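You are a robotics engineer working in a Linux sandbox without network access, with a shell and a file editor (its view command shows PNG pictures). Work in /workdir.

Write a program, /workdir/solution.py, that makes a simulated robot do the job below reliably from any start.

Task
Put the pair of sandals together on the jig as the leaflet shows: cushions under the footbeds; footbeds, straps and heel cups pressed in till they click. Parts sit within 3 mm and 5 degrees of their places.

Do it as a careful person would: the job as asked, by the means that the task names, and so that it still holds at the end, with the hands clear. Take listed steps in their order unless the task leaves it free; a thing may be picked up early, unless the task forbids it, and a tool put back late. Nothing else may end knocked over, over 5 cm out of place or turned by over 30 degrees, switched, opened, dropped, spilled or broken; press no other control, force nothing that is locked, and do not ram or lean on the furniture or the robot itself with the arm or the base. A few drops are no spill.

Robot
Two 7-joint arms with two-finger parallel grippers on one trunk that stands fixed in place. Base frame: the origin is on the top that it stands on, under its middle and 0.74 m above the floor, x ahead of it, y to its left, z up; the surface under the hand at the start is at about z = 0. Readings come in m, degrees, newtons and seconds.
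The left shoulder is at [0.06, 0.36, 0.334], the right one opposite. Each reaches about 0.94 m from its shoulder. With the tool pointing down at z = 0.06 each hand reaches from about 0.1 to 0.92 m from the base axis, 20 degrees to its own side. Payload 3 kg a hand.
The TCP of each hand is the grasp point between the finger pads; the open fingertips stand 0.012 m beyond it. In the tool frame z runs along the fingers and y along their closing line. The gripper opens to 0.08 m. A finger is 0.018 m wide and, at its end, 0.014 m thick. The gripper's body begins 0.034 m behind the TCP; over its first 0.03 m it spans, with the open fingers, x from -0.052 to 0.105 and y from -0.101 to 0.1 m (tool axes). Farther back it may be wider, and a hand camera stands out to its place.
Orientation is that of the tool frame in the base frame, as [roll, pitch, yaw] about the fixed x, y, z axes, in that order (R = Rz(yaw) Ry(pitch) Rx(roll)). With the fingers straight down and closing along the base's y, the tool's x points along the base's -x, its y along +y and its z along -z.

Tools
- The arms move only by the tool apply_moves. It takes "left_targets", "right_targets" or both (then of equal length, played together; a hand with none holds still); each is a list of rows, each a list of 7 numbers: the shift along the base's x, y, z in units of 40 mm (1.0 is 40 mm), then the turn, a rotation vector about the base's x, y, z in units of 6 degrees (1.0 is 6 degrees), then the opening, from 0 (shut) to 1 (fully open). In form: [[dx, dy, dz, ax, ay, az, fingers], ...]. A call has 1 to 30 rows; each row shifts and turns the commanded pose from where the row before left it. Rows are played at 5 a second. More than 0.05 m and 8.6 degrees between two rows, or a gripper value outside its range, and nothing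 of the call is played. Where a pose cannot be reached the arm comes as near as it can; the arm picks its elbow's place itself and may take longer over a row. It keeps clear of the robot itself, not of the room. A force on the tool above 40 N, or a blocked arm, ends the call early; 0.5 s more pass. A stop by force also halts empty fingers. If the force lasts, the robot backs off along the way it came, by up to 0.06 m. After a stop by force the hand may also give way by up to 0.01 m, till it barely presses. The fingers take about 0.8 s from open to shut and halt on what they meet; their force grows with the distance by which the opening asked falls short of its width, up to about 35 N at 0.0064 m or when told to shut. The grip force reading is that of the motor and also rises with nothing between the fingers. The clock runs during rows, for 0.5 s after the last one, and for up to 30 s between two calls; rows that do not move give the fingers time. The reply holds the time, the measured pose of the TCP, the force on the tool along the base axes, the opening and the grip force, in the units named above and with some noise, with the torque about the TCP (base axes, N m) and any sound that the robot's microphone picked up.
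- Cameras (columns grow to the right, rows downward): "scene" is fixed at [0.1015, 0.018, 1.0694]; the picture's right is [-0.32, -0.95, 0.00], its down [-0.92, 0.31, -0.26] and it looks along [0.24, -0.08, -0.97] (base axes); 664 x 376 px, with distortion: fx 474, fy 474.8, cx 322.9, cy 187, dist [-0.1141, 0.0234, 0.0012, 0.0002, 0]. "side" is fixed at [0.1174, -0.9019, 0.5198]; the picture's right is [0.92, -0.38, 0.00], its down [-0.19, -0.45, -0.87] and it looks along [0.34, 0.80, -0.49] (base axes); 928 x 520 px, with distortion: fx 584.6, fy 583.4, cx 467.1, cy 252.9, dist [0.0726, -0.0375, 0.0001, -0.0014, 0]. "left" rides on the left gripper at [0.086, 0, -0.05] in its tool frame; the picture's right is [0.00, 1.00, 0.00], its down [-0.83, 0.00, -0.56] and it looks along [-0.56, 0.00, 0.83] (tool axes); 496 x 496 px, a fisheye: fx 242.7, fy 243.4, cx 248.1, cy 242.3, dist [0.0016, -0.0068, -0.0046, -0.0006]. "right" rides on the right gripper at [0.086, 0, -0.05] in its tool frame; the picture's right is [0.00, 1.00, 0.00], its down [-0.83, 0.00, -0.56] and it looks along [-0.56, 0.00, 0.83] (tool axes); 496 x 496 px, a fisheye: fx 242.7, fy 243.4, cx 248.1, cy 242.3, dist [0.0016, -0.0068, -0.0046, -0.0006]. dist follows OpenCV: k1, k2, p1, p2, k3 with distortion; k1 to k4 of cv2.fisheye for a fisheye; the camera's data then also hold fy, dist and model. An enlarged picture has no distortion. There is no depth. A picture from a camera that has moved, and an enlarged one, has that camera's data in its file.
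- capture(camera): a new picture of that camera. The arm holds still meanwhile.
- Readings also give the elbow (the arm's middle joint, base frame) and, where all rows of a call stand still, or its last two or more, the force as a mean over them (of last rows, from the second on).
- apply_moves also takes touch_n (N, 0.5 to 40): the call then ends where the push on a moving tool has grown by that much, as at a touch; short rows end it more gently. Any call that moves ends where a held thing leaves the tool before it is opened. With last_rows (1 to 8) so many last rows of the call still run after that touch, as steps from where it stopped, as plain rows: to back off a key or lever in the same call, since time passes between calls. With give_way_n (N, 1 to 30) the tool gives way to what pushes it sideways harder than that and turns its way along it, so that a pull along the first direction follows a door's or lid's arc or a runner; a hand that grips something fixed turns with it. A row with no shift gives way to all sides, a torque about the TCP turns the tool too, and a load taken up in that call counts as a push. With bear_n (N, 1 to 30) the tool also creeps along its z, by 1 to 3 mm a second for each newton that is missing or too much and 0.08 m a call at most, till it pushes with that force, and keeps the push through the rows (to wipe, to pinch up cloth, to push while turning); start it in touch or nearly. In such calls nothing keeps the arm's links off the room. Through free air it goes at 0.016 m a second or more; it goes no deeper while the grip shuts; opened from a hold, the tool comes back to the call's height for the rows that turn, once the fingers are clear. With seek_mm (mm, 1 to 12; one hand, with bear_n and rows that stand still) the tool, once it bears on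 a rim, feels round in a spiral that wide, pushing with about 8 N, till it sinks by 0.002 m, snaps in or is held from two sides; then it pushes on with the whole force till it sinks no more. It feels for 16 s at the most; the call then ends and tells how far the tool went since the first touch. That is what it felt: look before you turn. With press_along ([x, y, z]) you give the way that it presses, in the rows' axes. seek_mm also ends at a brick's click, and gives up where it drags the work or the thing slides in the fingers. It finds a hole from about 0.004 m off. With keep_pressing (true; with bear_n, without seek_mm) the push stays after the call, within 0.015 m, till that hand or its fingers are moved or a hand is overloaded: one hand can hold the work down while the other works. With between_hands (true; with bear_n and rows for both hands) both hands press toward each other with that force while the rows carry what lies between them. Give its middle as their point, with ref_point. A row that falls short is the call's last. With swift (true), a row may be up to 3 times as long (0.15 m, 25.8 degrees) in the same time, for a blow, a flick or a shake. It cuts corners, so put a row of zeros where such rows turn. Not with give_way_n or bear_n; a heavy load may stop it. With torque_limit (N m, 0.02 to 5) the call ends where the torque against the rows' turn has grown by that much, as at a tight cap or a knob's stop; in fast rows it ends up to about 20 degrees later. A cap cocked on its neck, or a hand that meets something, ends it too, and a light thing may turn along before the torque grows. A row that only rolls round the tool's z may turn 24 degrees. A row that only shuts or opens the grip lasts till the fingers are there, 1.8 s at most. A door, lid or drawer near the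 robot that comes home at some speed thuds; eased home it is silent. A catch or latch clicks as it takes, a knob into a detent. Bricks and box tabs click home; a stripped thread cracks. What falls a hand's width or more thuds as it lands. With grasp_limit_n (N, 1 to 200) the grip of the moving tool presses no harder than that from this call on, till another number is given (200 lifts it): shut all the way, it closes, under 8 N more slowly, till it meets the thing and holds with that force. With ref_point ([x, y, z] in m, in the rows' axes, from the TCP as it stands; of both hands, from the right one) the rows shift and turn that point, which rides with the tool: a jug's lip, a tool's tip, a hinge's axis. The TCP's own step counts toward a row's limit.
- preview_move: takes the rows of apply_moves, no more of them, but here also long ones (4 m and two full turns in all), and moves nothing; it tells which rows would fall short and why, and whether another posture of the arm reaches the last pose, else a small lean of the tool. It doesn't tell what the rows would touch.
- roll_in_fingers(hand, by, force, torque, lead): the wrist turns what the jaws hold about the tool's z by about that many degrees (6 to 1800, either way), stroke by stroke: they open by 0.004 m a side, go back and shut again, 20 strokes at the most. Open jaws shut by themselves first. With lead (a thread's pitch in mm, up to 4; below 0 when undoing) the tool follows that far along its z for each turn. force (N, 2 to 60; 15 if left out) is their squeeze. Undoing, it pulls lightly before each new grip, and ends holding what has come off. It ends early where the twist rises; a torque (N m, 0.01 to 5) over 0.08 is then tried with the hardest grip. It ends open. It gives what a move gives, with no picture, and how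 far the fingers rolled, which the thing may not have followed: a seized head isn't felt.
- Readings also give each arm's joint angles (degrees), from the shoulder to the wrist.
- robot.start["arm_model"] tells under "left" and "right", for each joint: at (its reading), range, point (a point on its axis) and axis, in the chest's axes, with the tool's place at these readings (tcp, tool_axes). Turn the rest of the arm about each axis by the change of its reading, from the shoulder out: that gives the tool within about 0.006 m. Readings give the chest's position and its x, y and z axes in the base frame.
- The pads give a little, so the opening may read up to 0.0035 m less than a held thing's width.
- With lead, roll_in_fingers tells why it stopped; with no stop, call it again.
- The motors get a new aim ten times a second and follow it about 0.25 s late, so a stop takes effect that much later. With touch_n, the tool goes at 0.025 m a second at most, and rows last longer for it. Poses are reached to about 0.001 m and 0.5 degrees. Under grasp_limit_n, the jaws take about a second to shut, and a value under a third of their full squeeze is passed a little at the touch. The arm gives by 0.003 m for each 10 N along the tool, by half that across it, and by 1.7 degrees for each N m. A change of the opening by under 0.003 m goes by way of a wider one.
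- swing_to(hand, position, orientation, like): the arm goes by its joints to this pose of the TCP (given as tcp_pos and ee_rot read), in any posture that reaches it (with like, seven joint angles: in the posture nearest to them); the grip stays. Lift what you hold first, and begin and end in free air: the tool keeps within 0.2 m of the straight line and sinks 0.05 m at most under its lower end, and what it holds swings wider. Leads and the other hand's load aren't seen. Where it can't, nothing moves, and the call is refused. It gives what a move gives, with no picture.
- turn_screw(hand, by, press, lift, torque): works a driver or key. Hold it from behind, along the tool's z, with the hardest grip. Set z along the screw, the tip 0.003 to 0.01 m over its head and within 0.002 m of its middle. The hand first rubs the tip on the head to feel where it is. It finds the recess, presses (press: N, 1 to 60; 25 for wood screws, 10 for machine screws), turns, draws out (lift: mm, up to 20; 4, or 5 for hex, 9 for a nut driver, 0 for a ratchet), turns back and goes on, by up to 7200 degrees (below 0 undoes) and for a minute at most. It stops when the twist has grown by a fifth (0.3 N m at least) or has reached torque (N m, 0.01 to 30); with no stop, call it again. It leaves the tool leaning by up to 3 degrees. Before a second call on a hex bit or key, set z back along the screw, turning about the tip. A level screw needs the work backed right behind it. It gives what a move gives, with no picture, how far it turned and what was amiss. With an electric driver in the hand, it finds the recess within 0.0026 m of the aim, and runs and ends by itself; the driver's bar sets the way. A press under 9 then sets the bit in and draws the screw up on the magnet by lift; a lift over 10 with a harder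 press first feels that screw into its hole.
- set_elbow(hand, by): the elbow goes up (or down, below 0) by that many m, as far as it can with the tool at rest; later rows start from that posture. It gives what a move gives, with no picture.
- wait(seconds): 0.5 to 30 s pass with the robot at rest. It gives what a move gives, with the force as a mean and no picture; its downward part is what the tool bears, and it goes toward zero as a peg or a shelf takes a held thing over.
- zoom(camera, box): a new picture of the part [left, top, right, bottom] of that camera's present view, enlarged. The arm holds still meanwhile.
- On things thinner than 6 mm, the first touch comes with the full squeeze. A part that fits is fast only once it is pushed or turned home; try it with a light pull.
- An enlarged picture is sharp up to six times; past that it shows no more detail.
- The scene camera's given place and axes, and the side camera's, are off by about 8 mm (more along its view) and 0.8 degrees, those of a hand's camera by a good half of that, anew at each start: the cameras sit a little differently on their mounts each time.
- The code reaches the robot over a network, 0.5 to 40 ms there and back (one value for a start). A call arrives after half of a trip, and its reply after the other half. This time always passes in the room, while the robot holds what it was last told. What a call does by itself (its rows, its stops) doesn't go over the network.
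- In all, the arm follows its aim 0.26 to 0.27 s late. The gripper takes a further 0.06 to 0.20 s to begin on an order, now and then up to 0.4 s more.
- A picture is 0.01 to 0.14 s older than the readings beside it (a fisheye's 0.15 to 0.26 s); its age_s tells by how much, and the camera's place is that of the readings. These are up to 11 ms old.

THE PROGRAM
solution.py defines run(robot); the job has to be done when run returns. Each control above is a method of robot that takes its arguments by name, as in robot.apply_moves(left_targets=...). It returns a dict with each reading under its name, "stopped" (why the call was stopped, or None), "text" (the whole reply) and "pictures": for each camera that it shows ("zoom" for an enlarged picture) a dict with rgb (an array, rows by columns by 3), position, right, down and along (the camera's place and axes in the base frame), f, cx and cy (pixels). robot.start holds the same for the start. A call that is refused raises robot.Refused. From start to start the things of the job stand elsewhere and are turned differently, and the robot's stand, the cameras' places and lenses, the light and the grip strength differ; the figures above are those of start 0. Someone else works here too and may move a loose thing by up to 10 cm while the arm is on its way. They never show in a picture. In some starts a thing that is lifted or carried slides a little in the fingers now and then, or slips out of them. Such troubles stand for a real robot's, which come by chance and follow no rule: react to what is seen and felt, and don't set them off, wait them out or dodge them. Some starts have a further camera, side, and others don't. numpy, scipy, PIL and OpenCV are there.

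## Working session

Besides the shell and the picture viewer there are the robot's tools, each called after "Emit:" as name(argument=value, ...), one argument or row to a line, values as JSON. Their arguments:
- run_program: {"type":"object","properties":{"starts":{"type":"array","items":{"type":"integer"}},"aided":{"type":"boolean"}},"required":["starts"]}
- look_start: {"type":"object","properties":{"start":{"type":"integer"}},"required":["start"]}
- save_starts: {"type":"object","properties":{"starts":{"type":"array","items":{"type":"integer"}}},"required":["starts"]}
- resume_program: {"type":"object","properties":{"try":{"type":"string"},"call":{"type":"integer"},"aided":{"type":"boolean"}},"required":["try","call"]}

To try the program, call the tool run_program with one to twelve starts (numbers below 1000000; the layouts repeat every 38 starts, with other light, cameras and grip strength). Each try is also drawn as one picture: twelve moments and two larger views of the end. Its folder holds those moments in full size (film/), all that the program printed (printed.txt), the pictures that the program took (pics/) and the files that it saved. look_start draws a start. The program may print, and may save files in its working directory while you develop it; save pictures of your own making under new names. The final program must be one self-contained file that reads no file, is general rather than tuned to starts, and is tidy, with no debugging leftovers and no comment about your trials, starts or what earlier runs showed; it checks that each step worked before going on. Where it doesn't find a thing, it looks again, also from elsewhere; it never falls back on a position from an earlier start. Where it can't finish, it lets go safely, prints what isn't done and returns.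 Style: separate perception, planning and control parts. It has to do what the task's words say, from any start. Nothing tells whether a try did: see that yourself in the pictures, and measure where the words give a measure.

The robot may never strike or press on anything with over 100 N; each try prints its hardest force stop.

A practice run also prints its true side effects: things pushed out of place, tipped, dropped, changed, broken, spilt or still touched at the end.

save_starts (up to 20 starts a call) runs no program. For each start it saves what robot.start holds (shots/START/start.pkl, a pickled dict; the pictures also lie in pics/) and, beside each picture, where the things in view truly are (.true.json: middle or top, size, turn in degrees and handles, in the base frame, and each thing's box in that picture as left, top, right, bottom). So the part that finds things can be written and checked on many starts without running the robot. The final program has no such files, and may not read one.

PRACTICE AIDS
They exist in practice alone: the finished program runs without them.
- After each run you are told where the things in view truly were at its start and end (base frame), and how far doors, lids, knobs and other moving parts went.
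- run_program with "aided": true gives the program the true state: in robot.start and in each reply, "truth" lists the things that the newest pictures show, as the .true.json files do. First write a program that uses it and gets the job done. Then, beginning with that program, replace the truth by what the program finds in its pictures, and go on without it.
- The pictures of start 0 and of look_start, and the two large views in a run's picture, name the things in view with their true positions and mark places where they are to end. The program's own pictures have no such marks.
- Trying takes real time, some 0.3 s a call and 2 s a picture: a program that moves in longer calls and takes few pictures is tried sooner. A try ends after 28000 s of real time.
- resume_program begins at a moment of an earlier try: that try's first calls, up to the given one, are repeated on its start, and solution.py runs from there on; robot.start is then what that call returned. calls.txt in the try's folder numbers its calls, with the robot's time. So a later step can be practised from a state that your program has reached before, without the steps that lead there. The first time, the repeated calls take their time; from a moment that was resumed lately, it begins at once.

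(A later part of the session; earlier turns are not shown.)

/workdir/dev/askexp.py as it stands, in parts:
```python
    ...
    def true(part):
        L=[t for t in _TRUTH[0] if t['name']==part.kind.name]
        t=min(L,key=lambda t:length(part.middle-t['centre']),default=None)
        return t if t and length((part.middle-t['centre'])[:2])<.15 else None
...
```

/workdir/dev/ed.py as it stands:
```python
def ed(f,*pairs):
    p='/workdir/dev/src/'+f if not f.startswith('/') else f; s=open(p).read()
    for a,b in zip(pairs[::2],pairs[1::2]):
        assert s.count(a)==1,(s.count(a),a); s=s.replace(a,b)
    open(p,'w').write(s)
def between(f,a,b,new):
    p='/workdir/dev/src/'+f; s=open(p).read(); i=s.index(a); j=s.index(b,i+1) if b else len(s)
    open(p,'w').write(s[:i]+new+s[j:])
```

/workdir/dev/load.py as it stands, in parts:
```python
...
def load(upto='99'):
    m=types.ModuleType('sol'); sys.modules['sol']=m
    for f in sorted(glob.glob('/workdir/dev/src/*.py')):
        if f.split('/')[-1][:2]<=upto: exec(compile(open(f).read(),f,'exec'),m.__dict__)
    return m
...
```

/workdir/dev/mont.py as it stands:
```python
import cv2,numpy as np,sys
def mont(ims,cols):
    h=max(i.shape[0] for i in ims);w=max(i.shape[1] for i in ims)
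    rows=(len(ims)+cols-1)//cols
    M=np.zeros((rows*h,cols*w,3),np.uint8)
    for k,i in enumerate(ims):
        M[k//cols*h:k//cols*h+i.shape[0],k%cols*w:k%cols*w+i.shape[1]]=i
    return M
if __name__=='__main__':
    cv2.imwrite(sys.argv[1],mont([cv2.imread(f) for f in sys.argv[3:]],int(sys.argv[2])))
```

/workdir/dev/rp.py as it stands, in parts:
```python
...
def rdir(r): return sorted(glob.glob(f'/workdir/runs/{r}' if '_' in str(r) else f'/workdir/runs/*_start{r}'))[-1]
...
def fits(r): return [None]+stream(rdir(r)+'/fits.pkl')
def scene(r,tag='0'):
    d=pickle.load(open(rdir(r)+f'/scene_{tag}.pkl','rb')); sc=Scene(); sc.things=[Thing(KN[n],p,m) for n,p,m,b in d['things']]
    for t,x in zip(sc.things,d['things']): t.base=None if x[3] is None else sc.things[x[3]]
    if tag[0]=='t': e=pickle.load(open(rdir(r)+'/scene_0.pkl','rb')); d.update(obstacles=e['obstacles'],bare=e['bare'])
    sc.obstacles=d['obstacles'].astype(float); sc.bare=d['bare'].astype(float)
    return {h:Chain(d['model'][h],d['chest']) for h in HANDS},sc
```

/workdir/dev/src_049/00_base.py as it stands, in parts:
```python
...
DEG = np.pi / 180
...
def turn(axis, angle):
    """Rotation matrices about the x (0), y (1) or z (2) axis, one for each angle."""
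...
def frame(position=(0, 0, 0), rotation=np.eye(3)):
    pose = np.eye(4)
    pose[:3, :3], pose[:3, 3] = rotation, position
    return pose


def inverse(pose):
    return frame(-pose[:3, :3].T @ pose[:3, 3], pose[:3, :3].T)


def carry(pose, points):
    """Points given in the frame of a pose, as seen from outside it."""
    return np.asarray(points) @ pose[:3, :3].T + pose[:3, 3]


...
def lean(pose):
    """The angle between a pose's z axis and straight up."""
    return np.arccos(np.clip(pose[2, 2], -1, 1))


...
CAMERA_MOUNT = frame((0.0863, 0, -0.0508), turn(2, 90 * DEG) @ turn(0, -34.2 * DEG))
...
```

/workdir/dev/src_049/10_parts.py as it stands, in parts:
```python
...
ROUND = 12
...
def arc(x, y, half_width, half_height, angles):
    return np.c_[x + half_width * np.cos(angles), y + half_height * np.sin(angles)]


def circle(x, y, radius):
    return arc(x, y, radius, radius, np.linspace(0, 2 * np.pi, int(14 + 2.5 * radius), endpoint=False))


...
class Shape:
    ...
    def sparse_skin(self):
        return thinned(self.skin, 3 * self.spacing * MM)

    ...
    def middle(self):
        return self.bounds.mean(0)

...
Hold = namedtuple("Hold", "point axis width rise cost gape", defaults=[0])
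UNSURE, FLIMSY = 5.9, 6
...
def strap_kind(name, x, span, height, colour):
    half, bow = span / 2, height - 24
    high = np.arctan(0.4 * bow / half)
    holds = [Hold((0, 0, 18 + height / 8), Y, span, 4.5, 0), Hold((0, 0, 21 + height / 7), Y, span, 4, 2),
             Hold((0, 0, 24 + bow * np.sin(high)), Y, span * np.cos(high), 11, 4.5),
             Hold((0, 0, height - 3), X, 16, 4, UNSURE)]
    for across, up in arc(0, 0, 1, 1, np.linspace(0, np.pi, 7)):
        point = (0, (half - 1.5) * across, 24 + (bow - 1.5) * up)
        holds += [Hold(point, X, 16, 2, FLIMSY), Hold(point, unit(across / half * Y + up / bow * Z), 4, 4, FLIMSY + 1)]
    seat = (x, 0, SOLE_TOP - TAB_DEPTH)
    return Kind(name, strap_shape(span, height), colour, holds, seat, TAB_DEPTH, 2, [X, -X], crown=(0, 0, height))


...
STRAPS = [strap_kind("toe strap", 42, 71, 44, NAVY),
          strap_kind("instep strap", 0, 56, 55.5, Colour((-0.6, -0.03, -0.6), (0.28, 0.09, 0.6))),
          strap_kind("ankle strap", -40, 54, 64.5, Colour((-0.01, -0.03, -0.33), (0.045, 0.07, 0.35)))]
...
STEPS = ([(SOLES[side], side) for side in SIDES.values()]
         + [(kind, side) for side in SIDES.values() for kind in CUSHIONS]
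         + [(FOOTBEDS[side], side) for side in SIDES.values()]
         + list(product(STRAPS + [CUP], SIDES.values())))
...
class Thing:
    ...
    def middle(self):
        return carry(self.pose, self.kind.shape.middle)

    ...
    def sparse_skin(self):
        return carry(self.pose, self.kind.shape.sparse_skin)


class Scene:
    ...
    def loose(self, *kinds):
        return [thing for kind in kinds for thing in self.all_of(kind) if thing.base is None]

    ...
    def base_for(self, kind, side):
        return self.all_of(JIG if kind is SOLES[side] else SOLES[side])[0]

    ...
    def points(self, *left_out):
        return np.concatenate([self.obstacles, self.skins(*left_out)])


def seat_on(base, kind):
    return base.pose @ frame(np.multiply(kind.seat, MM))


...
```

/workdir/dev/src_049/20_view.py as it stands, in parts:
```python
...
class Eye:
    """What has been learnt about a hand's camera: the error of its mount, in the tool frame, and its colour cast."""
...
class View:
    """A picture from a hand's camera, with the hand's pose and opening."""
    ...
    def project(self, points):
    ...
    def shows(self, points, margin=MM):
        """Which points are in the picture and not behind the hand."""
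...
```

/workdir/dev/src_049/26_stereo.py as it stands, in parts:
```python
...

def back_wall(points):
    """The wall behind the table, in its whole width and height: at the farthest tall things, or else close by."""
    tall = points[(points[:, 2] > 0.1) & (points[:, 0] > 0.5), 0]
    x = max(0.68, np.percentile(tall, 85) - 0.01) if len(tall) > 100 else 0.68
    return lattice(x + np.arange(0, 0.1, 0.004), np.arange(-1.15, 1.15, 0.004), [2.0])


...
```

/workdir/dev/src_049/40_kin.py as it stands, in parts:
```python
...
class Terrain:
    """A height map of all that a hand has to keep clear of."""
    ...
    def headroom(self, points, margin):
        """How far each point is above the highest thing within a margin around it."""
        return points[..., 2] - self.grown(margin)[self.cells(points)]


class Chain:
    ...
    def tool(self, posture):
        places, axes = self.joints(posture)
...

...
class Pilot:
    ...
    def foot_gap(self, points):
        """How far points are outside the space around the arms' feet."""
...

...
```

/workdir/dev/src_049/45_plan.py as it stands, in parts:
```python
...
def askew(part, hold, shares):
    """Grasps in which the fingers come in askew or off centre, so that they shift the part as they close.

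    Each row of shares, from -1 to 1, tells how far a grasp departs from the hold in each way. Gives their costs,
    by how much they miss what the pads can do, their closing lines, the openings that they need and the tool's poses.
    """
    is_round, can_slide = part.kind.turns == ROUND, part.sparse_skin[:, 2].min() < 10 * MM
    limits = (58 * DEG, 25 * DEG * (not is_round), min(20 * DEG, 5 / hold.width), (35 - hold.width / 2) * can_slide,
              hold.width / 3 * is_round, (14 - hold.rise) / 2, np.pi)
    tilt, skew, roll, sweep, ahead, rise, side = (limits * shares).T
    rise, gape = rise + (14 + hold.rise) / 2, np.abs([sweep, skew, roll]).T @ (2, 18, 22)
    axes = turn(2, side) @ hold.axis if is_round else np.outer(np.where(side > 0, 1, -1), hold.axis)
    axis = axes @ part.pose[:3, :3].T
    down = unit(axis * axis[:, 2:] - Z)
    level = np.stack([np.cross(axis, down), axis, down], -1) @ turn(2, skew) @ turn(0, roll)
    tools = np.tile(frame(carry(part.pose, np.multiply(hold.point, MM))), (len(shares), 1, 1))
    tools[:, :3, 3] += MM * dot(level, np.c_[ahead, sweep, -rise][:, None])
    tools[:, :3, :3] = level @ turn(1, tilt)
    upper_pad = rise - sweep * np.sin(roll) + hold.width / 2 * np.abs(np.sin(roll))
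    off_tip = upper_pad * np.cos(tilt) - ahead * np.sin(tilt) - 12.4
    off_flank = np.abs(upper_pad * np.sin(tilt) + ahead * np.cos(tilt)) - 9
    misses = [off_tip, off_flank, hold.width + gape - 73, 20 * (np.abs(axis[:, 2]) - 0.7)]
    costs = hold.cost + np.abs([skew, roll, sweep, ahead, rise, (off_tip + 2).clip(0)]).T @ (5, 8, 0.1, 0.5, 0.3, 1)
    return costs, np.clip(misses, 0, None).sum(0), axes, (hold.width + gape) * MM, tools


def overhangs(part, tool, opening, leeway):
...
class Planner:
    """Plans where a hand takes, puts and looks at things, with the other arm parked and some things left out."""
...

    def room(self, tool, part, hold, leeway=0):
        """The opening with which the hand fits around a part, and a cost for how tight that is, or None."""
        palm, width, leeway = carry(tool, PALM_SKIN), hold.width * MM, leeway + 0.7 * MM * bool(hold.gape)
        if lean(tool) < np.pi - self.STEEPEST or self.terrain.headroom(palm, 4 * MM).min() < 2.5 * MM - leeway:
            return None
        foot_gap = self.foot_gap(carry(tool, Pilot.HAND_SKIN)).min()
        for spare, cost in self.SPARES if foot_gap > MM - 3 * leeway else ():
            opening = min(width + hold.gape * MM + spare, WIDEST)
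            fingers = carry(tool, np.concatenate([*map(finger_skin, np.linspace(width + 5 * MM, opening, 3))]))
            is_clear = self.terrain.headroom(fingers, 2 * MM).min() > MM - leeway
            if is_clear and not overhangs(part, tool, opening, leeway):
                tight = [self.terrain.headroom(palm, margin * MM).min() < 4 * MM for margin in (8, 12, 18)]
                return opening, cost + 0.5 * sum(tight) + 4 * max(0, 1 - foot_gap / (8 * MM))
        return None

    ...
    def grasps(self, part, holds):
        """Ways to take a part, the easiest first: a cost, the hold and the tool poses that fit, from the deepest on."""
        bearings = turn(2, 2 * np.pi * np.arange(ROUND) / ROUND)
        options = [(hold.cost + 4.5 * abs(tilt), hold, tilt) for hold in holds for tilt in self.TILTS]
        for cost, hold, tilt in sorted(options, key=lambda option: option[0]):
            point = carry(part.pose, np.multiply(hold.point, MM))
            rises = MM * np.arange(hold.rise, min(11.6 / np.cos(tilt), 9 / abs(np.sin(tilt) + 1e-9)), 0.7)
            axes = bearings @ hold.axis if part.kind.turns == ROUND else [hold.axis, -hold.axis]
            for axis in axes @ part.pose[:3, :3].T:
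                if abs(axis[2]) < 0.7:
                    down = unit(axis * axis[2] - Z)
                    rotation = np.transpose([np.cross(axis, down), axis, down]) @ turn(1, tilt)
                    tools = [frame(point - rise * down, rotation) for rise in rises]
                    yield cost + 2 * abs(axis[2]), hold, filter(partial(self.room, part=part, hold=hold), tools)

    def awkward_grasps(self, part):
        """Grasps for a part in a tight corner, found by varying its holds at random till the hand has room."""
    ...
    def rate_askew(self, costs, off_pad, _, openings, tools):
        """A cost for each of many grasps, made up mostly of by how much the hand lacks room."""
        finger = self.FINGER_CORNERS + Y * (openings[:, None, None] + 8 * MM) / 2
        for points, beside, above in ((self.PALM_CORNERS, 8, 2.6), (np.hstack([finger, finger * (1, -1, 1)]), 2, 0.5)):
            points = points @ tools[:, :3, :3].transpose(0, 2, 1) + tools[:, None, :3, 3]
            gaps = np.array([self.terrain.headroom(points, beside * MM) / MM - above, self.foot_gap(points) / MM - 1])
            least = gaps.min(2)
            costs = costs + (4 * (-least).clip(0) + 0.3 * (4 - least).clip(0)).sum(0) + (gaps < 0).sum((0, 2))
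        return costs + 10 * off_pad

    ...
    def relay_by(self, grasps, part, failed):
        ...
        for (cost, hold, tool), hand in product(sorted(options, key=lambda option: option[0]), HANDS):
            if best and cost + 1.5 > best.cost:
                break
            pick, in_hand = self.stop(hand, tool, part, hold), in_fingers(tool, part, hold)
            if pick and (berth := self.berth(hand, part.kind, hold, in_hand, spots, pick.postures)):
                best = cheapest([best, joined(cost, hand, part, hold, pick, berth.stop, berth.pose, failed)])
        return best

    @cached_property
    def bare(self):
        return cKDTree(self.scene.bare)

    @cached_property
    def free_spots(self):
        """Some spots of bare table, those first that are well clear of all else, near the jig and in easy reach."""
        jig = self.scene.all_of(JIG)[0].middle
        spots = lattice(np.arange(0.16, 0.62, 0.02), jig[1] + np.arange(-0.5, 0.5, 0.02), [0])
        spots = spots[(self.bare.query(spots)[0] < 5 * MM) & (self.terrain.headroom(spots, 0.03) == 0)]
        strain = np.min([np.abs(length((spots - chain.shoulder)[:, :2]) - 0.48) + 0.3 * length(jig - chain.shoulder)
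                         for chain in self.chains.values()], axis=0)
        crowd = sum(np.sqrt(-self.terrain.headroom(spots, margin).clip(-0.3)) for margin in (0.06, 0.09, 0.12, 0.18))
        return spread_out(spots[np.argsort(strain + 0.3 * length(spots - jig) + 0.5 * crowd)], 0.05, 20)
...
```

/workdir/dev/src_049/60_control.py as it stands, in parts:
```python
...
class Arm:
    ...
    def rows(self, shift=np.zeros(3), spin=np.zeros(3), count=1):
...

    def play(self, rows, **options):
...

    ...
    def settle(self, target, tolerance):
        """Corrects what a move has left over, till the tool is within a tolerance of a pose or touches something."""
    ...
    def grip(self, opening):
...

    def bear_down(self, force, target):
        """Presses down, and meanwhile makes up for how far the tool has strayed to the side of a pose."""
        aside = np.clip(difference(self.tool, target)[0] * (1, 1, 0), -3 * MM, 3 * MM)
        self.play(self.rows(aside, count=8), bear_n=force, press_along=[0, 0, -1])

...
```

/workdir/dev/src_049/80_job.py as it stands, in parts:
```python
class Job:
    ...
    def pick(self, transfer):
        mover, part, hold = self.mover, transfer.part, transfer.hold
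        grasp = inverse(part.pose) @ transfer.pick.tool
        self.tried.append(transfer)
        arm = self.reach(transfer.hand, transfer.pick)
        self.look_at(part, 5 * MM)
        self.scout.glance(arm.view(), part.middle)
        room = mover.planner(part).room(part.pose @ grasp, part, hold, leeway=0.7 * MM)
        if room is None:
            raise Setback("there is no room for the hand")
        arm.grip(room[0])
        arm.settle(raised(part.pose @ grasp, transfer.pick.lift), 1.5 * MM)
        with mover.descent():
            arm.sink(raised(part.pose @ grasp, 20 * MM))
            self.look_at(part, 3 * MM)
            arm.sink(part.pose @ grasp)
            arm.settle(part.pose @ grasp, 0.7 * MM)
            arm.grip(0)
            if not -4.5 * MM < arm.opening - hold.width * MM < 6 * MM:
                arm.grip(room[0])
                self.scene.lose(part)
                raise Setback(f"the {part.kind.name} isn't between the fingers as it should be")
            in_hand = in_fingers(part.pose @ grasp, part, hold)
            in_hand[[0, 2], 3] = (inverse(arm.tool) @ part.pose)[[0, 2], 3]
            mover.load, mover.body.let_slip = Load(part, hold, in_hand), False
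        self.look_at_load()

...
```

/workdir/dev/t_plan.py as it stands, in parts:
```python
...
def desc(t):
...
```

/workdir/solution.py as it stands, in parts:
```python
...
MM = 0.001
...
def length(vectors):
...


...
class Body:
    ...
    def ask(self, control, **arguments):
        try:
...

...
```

```bash
cd /workdir/dev; cp final_050.py ../solution.py; cat > t_g.py <<'E'
from rp import *
import json
A=[json.loads(l) for f in sorted(glob.glob('/workdir/runs/05*/ask.jsonl')) for l in open(f)]
print(len(A))
def grp(a): return 'crown' if a['hi']<3 else 'low' if a['hi']>=5 else 'sh%d'%a['hi']
for g in ('crown','sh3','sh4','low'):
    B=[a for a in A if grp(a)==g]
    for a in B: a['ok']=bool(a['t']) and a['t']['c'][2]>a['before'][2]+.012 and .0115<a['op']<.022
    print(g,len(B),sum(a['ok'] for a in B),'big skew',sum(a['ok'] for a in B if abs(a['skew'])>35),'/',sum(abs(a['skew'])>35 for a in B))
    for a in B:
        s=np.sign(a['sweep'])
        if not a['ok']: print('   ',a['kind'][:3],'tilt %.0f skew %.0f roll %.0f sweep %.0f rise %.0f'%(a['tilt']*a['inward'],a['skew']*s*a['inward'],a['roll']*s,abs(a['sweep']),a['rise']),'soft'*a['soft'],'pre',a['pre'],'op',a['op'],a['t'] and (a['t']['tilt'],round(length(np.subtract(a['t']['c'],a['before'])[:2])/MM)))
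print([(a['op0'],a['op'],a['gf']) for a in A if a['soft']][:8])
E
python t_g.py
```

```text
84
crown 34 27 big skew 7 / 13
    ins tilt 43 skew 50 roll -17 sweep 8 rise -4  pre 0 op 0.0037 (47, 15)
    toe tilt 45 skew 45 roll -20 sweep 8 rise -1 soft pre 0 op 0.0 (90, 14)
    toe tilt 35 skew -50 roll -13 sweep 3 rise -6  pre 0 op 0.0031 (75, 16)
    ins tilt 30 skew -37 roll -19 sweep 8 rise 1 soft pre 0 op 0.0 (90, 12)
    ank tilt -27 skew -32 roll -1 sweep 12 rise 5 soft pre 0 op 0.0001 (65, 30)
    toe tilt 9 skew 41 roll -13 sweep 10 rise 6  pre 0 op 0.0094 (90, 54)
    ins tilt 34 skew -53 roll -18 sweep 6 rise 2 soft pre 0 op 0.0002 (90, 24)
sh3 12 8 big skew 2 / 6
    ins tilt -41 skew -45 roll 11 sweep 9 rise 6  pre 0 op 0.0037 (47, 23)
    ins tilt 2 skew 48 roll -6 sweep 3 rise -4  pre 0 op 0.0053 (54, 16)
    ins tilt 16 skew 40 roll 2 sweep 10 rise -5 soft pre 0 op 0.0053 (54, 12)
    ank tilt -14 skew 46 roll 6 sweep 1 rise -5 soft pre 0 op 0.0 (68, 19)
sh4 13 6 big skew 1 / 7
    ank tilt 29 skew -48 roll -19 sweep 9 rise -2  pre 0 op 0.0043 (39, 22)
    toe tilt 41 skew -46 roll 2 sweep 1 rise 0 soft pre 0 op 0.0 (90, 13)
    ank tilt 47 skew 49 roll -20 sweep 2 rise 8 soft pre 0 op 0.0043 (16, 16)
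    ank tilt 13 skew -53 roll 9 sweep 7 rise 4  pre 0 op 0.0071 (24, 18)
    ank tilt 17 skew 34 roll -20 sweep 10 rise 2  pre 0 op 0.0045 (10, 11)
    toe tilt -21 skew -52 roll -19 sweep 3 rise 5  pre 0 op 0.0 (90, 29)
    ank tilt 9 skew 56 roll 18 sweep 1 rise 5  pre 0 op 0.004 (46, 9)
low 25 17 big skew 1 / 7
    toe tilt 4 skew 33 roll -6 sweep 14 rise 12  pre 0 op 0.0045 (9, 11)
    ank tilt 25 skew 36 roll -6 sweep 17 rise 12  pre 0 op 0.0038 (7, 15)
    ins tilt 13 skew 55 roll -3 sweep 3 rise 13 soft pre 0 op 0.0022 (90, 9)
    ins tilt 6 skew 46 roll 2 sweep 4 rise 11 soft pre 0 op 0.0032 (29, 12)
    toe tilt 6 skew 44 roll 4 sweep 10 rise 12  pre 0 op 0.0036 (35, 13)
    ins tilt 7 skew 30 roll -3 sweep 16 rise 13  pre 0 op 0.0108 (19, 13)
    ank tilt 41 skew 39 roll 8 sweep 8 rise 13 soft pre 0 op 0.0028 (11, 20)
    ins tilt 12 skew -50 roll -2 sweep 2 rise 12 soft pre 0 op 0.0039 (30, 17)
[(0.0161, 0.0157, 31.9), (0.016, 0.0151, 34.6), (0.0158, 0.0152, 29.6), (0.0165, 0.0153, 25.3), (0.0, 0.0, 0.0), (0.0158, 0.0156, 22.0), (0.017, 0.0159, 22.6), (0.0163, 0.0159, 20.9)]
```

```bash
cd /workdir/dev; cat >> t_g.py <<'E'
for g in ('crown','sh3','sh4','low'):
    B=[a for a in A if grp(a)==g and abs(a['skew'])<29]; print('##',g,len(B),sum(a['ok'] for a in B))
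    for a in B:
        s=np.sign(a['sweep'])
        if abs(a['sweep'])>(15 if g=='low' else 9): print('##   ',a['kind'][:3],'tilt %.0f skew %.0f roll %.0f sweep %.0f rise %.0f'%(a['tilt']*a['inward'],a['skew']*s*a['inward'],a['roll']*s,abs(a['sweep']),a['rise']),'soft'*a['soft'],a['t']['tilt'])
E
python t_g.py | grep '##'
python - <<'E'
from ed import *
ed('10_parts.py','''    for across, up in arc(0, 0, 1, 1, np.linspace(0, np.pi, 7)):
        point = (0, (half - 1.5) * across''','''    holds += [Hold((0, across * (half - 3), 10), X, 16, 4, FLIMSY) for across in (1, -1)]
    for across, up in arc(0, 0, 1, 1, np.linspace(0, np.pi, 7)):
        point = (0, (half - 1.5) * across''')
ed('45_plan.py','''    costs = hold.cost + np.abs([skew, roll, sweep, ahead, rise, (off_tip + 2).clip(0)]).T @ (5, 8, 0.1, 0.5, 0.3, 1)
''','''    costs = hold.cost + np.abs([skew, roll, sweep, ahead, rise, (off_tip + 2).clip(0)]).T @ (5, 8, 0.1, 0.5, 0.3, 1)
    push_height = tools[:, 2, 3] / MM - (sweep + np.sign(sweep) * hold.width / 2) * tools[:, 2, 1] - 12.4
    costs += 0.12 * (np.abs(sweep) - 8).clip(0) * (push_height - 11).clip(0, 10)
''')
E
cat > t_c.py <<'E'
from t_plan import *
import sys
for r in sys.argv[1:]:
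    ch,sc=scene(r); t0=time.time()
    for kind,side in STEPS[:8]:
        base=sc.base_for(kind,side); p=max(sc.loose(kind),key=lambda p:p.middle[1]); p.pose=seat_on(base,kind); p.base=base
    k=STRAPS[0]; part=max(sc.loose(k),key=lambda p:p.middle[0])
    P=Planner(ch,sc,part); G=P.awkward_grasps(part)
    from collections import Counter
    t=P.relay_by(G,part,())
    d='NONE'
    if t:
        rel=inverse(t.pick.tool)@part.pose; d=f'{desc(t)} pt in tool {(carry(rel,np.multiply(t.hold.point,MM))/MM).round(0)} axis {(rel[:3,:3]@t.hold.axis).round(2)} hold {np.round(t.hold.point)} w{t.hold.width}'
    print(r,len(G),d,round(time.time()-t0),flush=True)
E
(OMP_NUM_THREADS=1 python t_c.py 052_start208 052_start94 052_start132 042_start56 032_start18 &  OMP_NUM_THREADS=1 python t_c.py 052_start145 052_start107 052_start183 032_start31; wait)
```

```text
## crown 15 15
##    ins tilt -2 skew -19 roll 10 sweep 13 rise 4  18
##    ins tilt -4 skew 10 roll -6 sweep 10 rise 5 soft 15
## sh3 5 5
##    ank tilt 27 skew -16 roll -11 sweep 12 rise -0  17
##    toe tilt 12 skew 9 roll -7 sweep 10 rise -5 soft 16
## sh4 5 5
##    ank tilt 49 skew 14 roll 10 sweep 12 rise 5  17
##    ins tilt -4 skew -14 roll -7 sweep 11 rise 5  2
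##    toe tilt 37 skew -28 roll 15 sweep 12 rise 3 soft 3
## low 15 15
##    ins tilt 36 skew 1 roll -4 sweep 26 rise 9  3
##    ins tilt 34 skew -17 roll -2 sweep 17 rise 8  1
##    ins tilt 30 skew 14 roll -3 sweep 16 rise 11 soft 4
##    ins tilt 11 skew -10 roll -5 sweep 18 rise 10  4
##    ins tilt 26 skew -6 roll 4 sweep 18 rise 12  4
052_start145 0 NONE 4
052_start208 3 l18~47/19:32 pt in tool [  2. -16.  13.] axis [ 0.38  0.87 -0.33] hold [  0. -34.  24.] w16 5
052_start107 0 NONE 4
052_start94 52 r~1/58:10 pt in tool [-5. -0.  3.] axis [0.01 1.   0.02] hold [ 0.  0. 24.] w71 6
052_start183 4 l16~44/37:32 pt in tool [  8. -15.  12.] axis [ 0.16  0.88 -0.44] hold [  0. -29.  33.] w16 4
052_start132 23 l8~27/32:22 pt in tool [ 6.  7. 11.] axis [-0.25  0.86  0.44] hold [ 0. 29. 33.] w16 4
032_start31 3 l18~51/28:39 pt in tool [  5. -20.  13.] axis [ 0.11  0.93 -0.36] hold [  0. -34.  24.] w16 5
042_start56 29 r1~0/56:12 pt in tool [-8. -0.  5.] axis [0.02 1.   0.01] hold [ 0.  0. 27.] w71 5
032_start18 20 r~1/58:10 pt in tool [-6.  0.  4.] axis [0.02 1.   0.06] hold [ 0.  0. 24.] w71 5
```

```bash
cd /workdir/dev; cat > t_h.py <<'E'
from t_plan import *
for f in sorted(glob.glob('/workdir/runs/0[45]*/scene_0.pkl'))[-45:]:
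    r=f.split('/')[3]
    try: F=fits(r)
    except Exception: continue
    L=next((t for x in F[1:] if x['truth'] for t in x['truth'] if t['name']=='leaflet'),None)
    if not L: continue
    ch,sc=scene(r); P=sc.obstacles[sc.obstacles[:,2]<1]
    Q=carry(inverse(frame((*L['centre'][:2],0),turn(2,(L['yaw']+90)*DEG))),P); w,d,h=L['size']; o=[]
    for s in (1,-1):
        for x0 in (-d/2+.02,-d/2+.05,-d/2+.08):
            m=(Q[:,0]>x0)&(Q[:,0]<x0+.03)&(abs(s*Q[:,1]-w/2)<.035)&(Q[:,2]>.045)
            o.append(round(((s*Q[m,1]).max()-w/2)/MM) if m.any() else None)
    print(r,L['size'],o,round(sc.obstacles[sc.obstacles[:,2]>1][:,0].min(),3))
E
python t_h.py
```

```text
(no output)
```

```bash
cd /workdir/dev; grep -l leaflet ../shots/*/pics/*.true.json | head -3; python - <<'E'
import glob,json
for f in sorted(glob.glob('/workdir/shots/*/pics/*.true.json')):
    j=json.load(open(f)); T=j if isinstance(j,list) else j.get('things',j)
    for t in T:
        if 'leaflet' in str(t): print(f,t)
E
python - <<'E'
from t_plan import *
for r in ('052_start208','052_start94','052_start132','042_start56','032_start18'):
    ch,sc=scene(r); P=sc.obstacles[sc.obstacles[:,2]<1]
    Q=carry(inverse(frame((.643,-.232,0),turn(2,-1*DEG))),P); w=.42; o=[]
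    for s in (1,-1):
        for x0 in (-.06,-.03,0,.03):
            m=(Q[:,0]>x0)&(Q[:,0]<x0+.03)&(abs(s*Q[:,1]-w/2)<.035)&(Q[:,2]>.03)
            o.append((round((np.percentile(s*Q[m,1],90)-w/2)/MM),round(((s*Q[m,1]).max()-w/2)/MM)) if m.any() else None)
    print(r,o)
E
python - <<'E'
from t_plan import *
import json
r='052_start208'; ch,sc=scene(r); P=sc.obstacles[sc.obstacles[:,2]<1]; d=pickle.load(open(rdir(r)+'/scene_0.pkl','rb')); ims=[]
for n in ('466','486'):
    eye=Eye(); eye.correction=d['eyes']['left'][0]
    p=json.load(open(f'/workdir/runs/050_start208/pics/{n}_left.json')); p['rgb']=cv2.imread(f'/workdir/runs/050_start208/pics/{n}_left.png')
    cam=frame(p['position'],np.transpose([p['right'],p['down'],p['along']])); v=View(p,eye,cam@inverse(CAMERA_MOUNT),.08)
    im=cv2.resize(p['rgb'],None,fx=2,fy=2); Q=P[(P[:,1]>-.05)&(P[:,1]<.03)&(P[:,0]>.52)&(P[:,0]<.73)]
    for u in v.project(Q[v.shows(Q)]): cv2.circle(im,tuple(int(a) for a in u*2+.5),1,(0,0,255),-1)
    ims.append(im[0:600,0:600] if n=='466' else im[350:950,100:700])
cv2.imwrite('/tmp/a.png',mont(ims,2))
E
```

```text
052_start208 [(5, 10), (5, 20), (-3, -1), (-4, 5), (6, 10), (1, 8), (-2, 3), (-2, 5)]
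052_start94 [(1, 5), (2, 5), (-4, 1), (-4, 4), (4, 13), (1, 14), (-3, 2), (-3, 3)]
052_start132 [(4, 14), (3, 15), (-4, -1), (-5, 4), (5, 10), (0, 15), (-4, 1), (-3, 2)]
042_start56 [(4, 9), (2, 7), (-4, -2), (-5, 4), (4, 11), (-1, 9), (-3, 4), (-3, 4)]
032_start18 [(3, 5), (3, 13), (-5, -2), (-6, 4), (6, 14), (3, 12), (-3, 3), (-2, 3)]
```

View /tmp/a.png

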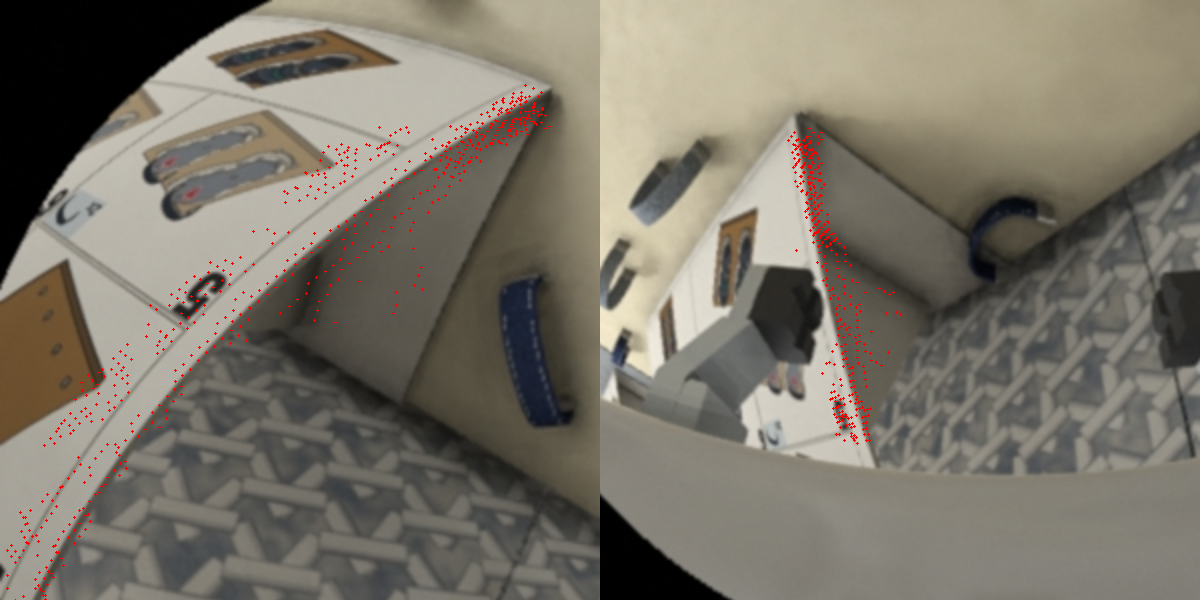

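```bash
cd /workdir/dev; python - <<'E'
from ed import *
ed('26_stereo.py','''def back_wall(points):''','''def trimmed(points):
    """Draws in the fringe of stray points that makes the sides of things look wider than they are."""
    sides = (points[:, 2] > 0.04) & (points[:, 2] < 0.16)
    return np.concatenate([points[~sides], points[cKDTree(points).query(points[sides], 40)[1]].mean(1)])


def back_wall(points):''')
ed('45_plan.py','''    def room(self, tool, part, hold, leeway=0):''','''    @cached_property
    def lean_terrain(self):
        """The terrain with nothing to spare, for grasps in tight corners."""
        return Terrain(np.concatenate([trimmed(self.scene.obstacles), *(thing.skin for thing in self.things)]))

    def room(self, tool, part, hold, leeway=0):''',
'''        if lean(tool) < np.pi - self.STEEPEST or self.terrain.headroom(palm''','''        terrain = self.lean_terrain if hold.gape else self.terrain
        if lean(tool) < np.pi - self.STEEPEST or terrain.headroom(palm''',
'is_clear = self.terrain.headroom(fingers','is_clear = terrain.headroom(fingers',
'''            gaps = np.array([self.terrain.headroom(points, beside * MM) / MM - above, self.foot_gap(points) / MM - 1])
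''','''            headroom = self.lean_terrain.headroom(points, beside * MM)
            gaps = np.array([headroom / MM - above, self.foot_gap(points) / MM - 1])
''')
E
python - <<'E'
from t_plan import *
for r in ('052_start208','052_start94','052_start132','042_start56','032_start18'):
    ch,sc=scene(r); P=trimmed(sc.obstacles); P=P[P[:,2]<1]
    Q=carry(inverse(frame((.643,-.232,0),turn(2,-1*DEG))),P); w=.42; o=[]
    for s in (1,-1):
        for x0 in (-.06,-.04,-.02,0,.02):
            m=(Q[:,0]>x0)&(Q[:,0]<x0+.02)&(abs(s*Q[:,1]-w/2)<.045)&(Q[:,2]>.04)
            o.append((round(((s*Q[m,1]).max()-w/2)/MM)) if m.any() else None)
    print(r,o)
E
(OMP_NUM_THREADS=1 python t_c.py 052_start208 052_start94 052_start132 042_start56 032_start18 &  OMP_NUM_THREADS=1 python t_c.py 052_start145 052_start107 052_start183 032_start31; wait)
```

```text
052_start208 [3, 6, 3, -2, -1, 5, 4, 2, 3, 3]
052_start94 [-1, -1, -1, 1, -2, 3, 2, 3, 1, 3]
052_start132 [4, 2, 1, -2, -1, 3, 4, 3, 1, 1]
042_start56 [3, 0, -2, -2, -2, 4, 3, 1, 4, 4]
032_start18 [2, 1, 1, -3, -2, 5, 4, 2, 3, 3]
052_start145 6 l16~52/40:36 pt in tool [  5. -20.   7.] axis [ 0.13  0.9  -0.43] hold [  0. -29.  33.] w16 6
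052_start208 28 r~1/57:10 pt in tool [-6. -0.  4.] axis [-0.05  1.   -0.01] hold [ 0.  0. 24.] w71 6
052_start107 12 r14~47/50:33 pt in tool [-9. 17.  8.] axis [0.08 0.86 0.5 ] hold [  0. -17.  40.] w16 6
052_start94 84 r~0/58:10 pt in tool [-4.  0.  2.] axis [0.01 1.   0.02] hold [ 0.  0. 24.] w71 7
052_start183 9 r18~48/35:35 pt in tool [  6. -18.  11.] axis [ 0.15  0.9  -0.41] hold [  0. -34.  24.] w16 6
052_start132 96 r~1/55:10 pt in tool [-4.  0.  3.] axis [0.04 1.   0.03] hold [ 0.  0. 24.] w71 8
032_start31 11 l18~48/37:35 pt in tool [  7. -18.  11.] axis [ 0.13  0.9  -0.43] hold [  0. -34.  24.] w16 6
042_start56 54 r~1/58:10 pt in tool [-5. -0.  3.] axis [0.04 1.   0.05] hold [ 0.  0. 24.] w71 6
032_start18 122 r~1/56:9 pt in tool [-4.  0.  3.] axis [0.03 1.   0.04] hold [ 0.  0. 24.] w71 9
```

```bash
cd /workdir/dev; python - <<'E'
from ed import *
ed('45_plan.py','min(20 * DEG, 5 / hold.width)','min(32 * DEG, 6 / abs(hold.width - 6))',
'(14 - hold.rise) / 2','(20 - hold.rise) / 2','rise + (14 + hold.rise) / 2','rise + (8 + hold.rise) / 2')
ed('/workdir/dev/t_c.py',"w{t.hold.width}'","w{t.hold.width} roll {np.arcsin(t.pick.tool[2,1])/DEG:.0f}'")
E
(OMP_NUM_THREADS=1 python t_c.py 052_start145 052_start107 052_start208 &  OMP_NUM_THREADS=1 python t_c.py  052_start183 032_start31; wait)
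```

```text
052_start183 69 l3~26/33:18 pt in tool [-1. -7.  9.] axis [ 0.05  0.85 -0.53] hold [ 0  0 41] w16 roll -32 6
052_start145 73 l14~31/34:19 pt in tool [ 0. -7.  2.] axis [ 0.14  0.82 -0.56] hold [  0. -17.  40.] w16 roll -32 7
032_start31 74 l16~24/35:19 pt in tool [ 2. -5.  8.] axis [ 0.03  0.84 -0.55] hold [  0. -29.  33.] w16 roll -32 9
052_start107 79 l14~32/34:19 pt in tool [ 0. -7.  2.] axis [ 0.21  0.81 -0.55] hold [  0. -17.  40.] w16 roll -30 13
052_start208 135 r~1/58:11 pt in tool [-7.  0.  4.] axis [ 0.03  1.   -0.02] hold [ 0.  0. 24.] w71 roll -2 7
```

```bash
cd /workdir/dev; python - <<'E'
from ed import *
between('45_plan.py','    is_round, can_slide =','    axes = turn(2, side)','''    point = carry(part.pose, np.multiply(hold.point, MM))
    is_round, can_slide = part.kind.turns == ROUND, part.sparse_skin[:, 2].min() < 10 * MM
    most_roll = (9 if point[2] > 20 * MM else 5) / max(hold.width, 16)
    limits = (58 * DEG, 25 * DEG * (not is_round), most_roll, (35 - hold.width / 2) * can_slide,
              hold.width / 3 * is_round, (20 - hold.rise) / 2, np.pi)
    tilt, skew, roll, sweep, ahead, rise, side = (limits * shares).T
    rise, gape = rise + (8 + hold.rise) / 2, np.abs([sweep, skew, roll]).T @ (2, 18, 22)
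''')
ed('45_plan.py','np.tile(frame(carry(part.pose, np.multiply(hold.point, MM))), (len(shares), 1, 1))','np.tile(frame(point), (len(shares), 1, 1))',
'''    costs += 0.12 * (np.abs(sweep) - 8).clip(0) * (push_height - 11).clip(0, 10)
    return costs, np.clip''','''    toppling = 0.12 * (np.abs(sweep) - 8).clip(0) * (push_height - 11).clip(0, 10)
    return costs + toppling, np.clip''')
ed('60_control.py','''    def bear_down(self''','''    def grip_softly(self):
        """Shuts the fingers slowly, so that they don't fling what they shift, and only then squeezes."""
        self.fingers = 0.0
        for force in (3, 200):
            self.play(self.rows(), grasp_limit_n=force)

    def bear_down(self''')
ed('80_job.py','''            arm.settle(part.pose @ grasp, 0.7 * MM)
            arm.grip(0)
''','''            arm.settle(part.pose @ grasp, 0.7 * MM)
            if hold.gape > 10:
                arm.grip_softly()
            else:
                arm.grip(0)
''')
s=open('src/45_plan.py').read().replace('lean_terrain','trimmed_terrain'); open('src/45_plan.py','w').write(s)
E
diff -r src_049 src; cat > toe.py <<'E'
STEPS[:]=STEPS[:10]
E
./build.sh toe.py
```

```text
diff -r src_049/10_parts.py src/10_parts.py
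274a275
>     holds += [Hold((0, across * (half - 3), 10), X, 16, 4, FLIMSY) for across in (1, -1)]
diff -r src_049/26_stereo.py src/26_stereo.py
45a46,51
> def trimmed(points):
>     """Draws in the fringe of stray points that makes the sides of things look wider than they are."""
>     sides = (points[:, 2] > 0.04) & (points[:, 2] < 0.16)
>     return np.concatenate([points[~sides], points[cKDTree(points).query(points[sides], 40)[1]].mean(1)])
> 
> 
diff -r src_049/45_plan.py src/45_plan.py
58a59
>     point = carry(part.pose, np.multiply(hold.point, MM))
60,61c61,63
<     limits = (58 * DEG, 25 * DEG * (not is_round), min(20 * DEG, 5 / hold.width), (35 - hold.width / 2) * can_slide,
<               hold.width / 3 * is_round, (14 - hold.rise) / 2, np.pi)
---
>     most_roll = (9 if point[2] > 20 * MM else 5) / max(hold.width, 16)
>     limits = (58 * DEG, 25 * DEG * (not is_round), most_roll, (35 - hold.width / 2) * can_slide,
>               hold.width / 3 * is_round, (20 - hold.rise) / 2, np.pi)
63c65
<     rise, gape = rise + (14 + hold.rise) / 2, np.abs([sweep, skew, roll]).T @ (2, 18, 22)
---
>     rise, gape = rise + (8 + hold.rise) / 2, np.abs([sweep, skew, roll]).T @ (2, 18, 22)
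68c70
<     tools = np.tile(frame(carry(part.pose, np.multiply(hold.point, MM))), (len(shares), 1, 1))
---
>     tools = np.tile(frame(point), (len(shares), 1, 1))
76c78,80
<     return costs, np.clip(misses, 0, None).sum(0), axes, (hold.width + gape) * MM, tools
---
>     push_height = tools[:, 2, 3] / MM - (sweep + np.sign(sweep) * hold.width / 2) * tools[:, 2, 1] - 12.4
>     toppling = 0.12 * (np.abs(sweep) - 8).clip(0) * (push_height - 11).clip(0, 10)
>     return costs + toppling, np.clip(misses, 0, None).sum(0), axes, (hold.width + gape) * MM, tools
117a122,126
>     @cached_property
>     def trimmed_terrain(self):
>         """The terrain with nothing to spare, for grasps in tight corners."""
>         return Terrain(np.concatenate([trimmed(self.scene.obstacles), *(thing.skin for thing in self.things)]))
> 
121c130,131
<         if lean(tool) < np.pi - self.STEEPEST or self.terrain.headroom(palm, 4 * MM).min() < 2.5 * MM - leeway:
---
>         terrain = self.trimmed_terrain if hold.gape else self.terrain
>         if lean(tool) < np.pi - self.STEEPEST or terrain.headroom(palm, 4 * MM).min() < 2.5 * MM - leeway:
127c137
<             is_clear = self.terrain.headroom(fingers, 2 * MM).min() > MM - leeway
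---
>             is_clear = terrain.headroom(fingers, 2 * MM).min() > MM - leeway
187c197,198
<             gaps = np.array([self.terrain.headroom(points, beside * MM) / MM - above, self.foot_gap(points) / MM - 1])
---
>             headroom = self.trimmed_terrain.headroom(points, beside * MM)
>             gaps = np.array([headroom / MM - above, self.foot_gap(points) / MM - 1])
diff -r src_049/60_control.py src/60_control.py
129a130,135
>     def grip_softly(self):
>         """Shuts the fingers slowly, so that they don't fling what they shift, and only then squeezes."""
>         self.fingers = 0.0
>         for force in (3, 200):
>             self.play(self.rows(), grasp_limit_n=force)
> 
diff -r src_049/80_job.py src/80_job.py
147c147,150
<             arm.grip(0)
---
>             if hold.gape > 10:
>                 arm.grip_softly()
>             else:
>                 arm.grip(0)
2495 ../solution.py
```

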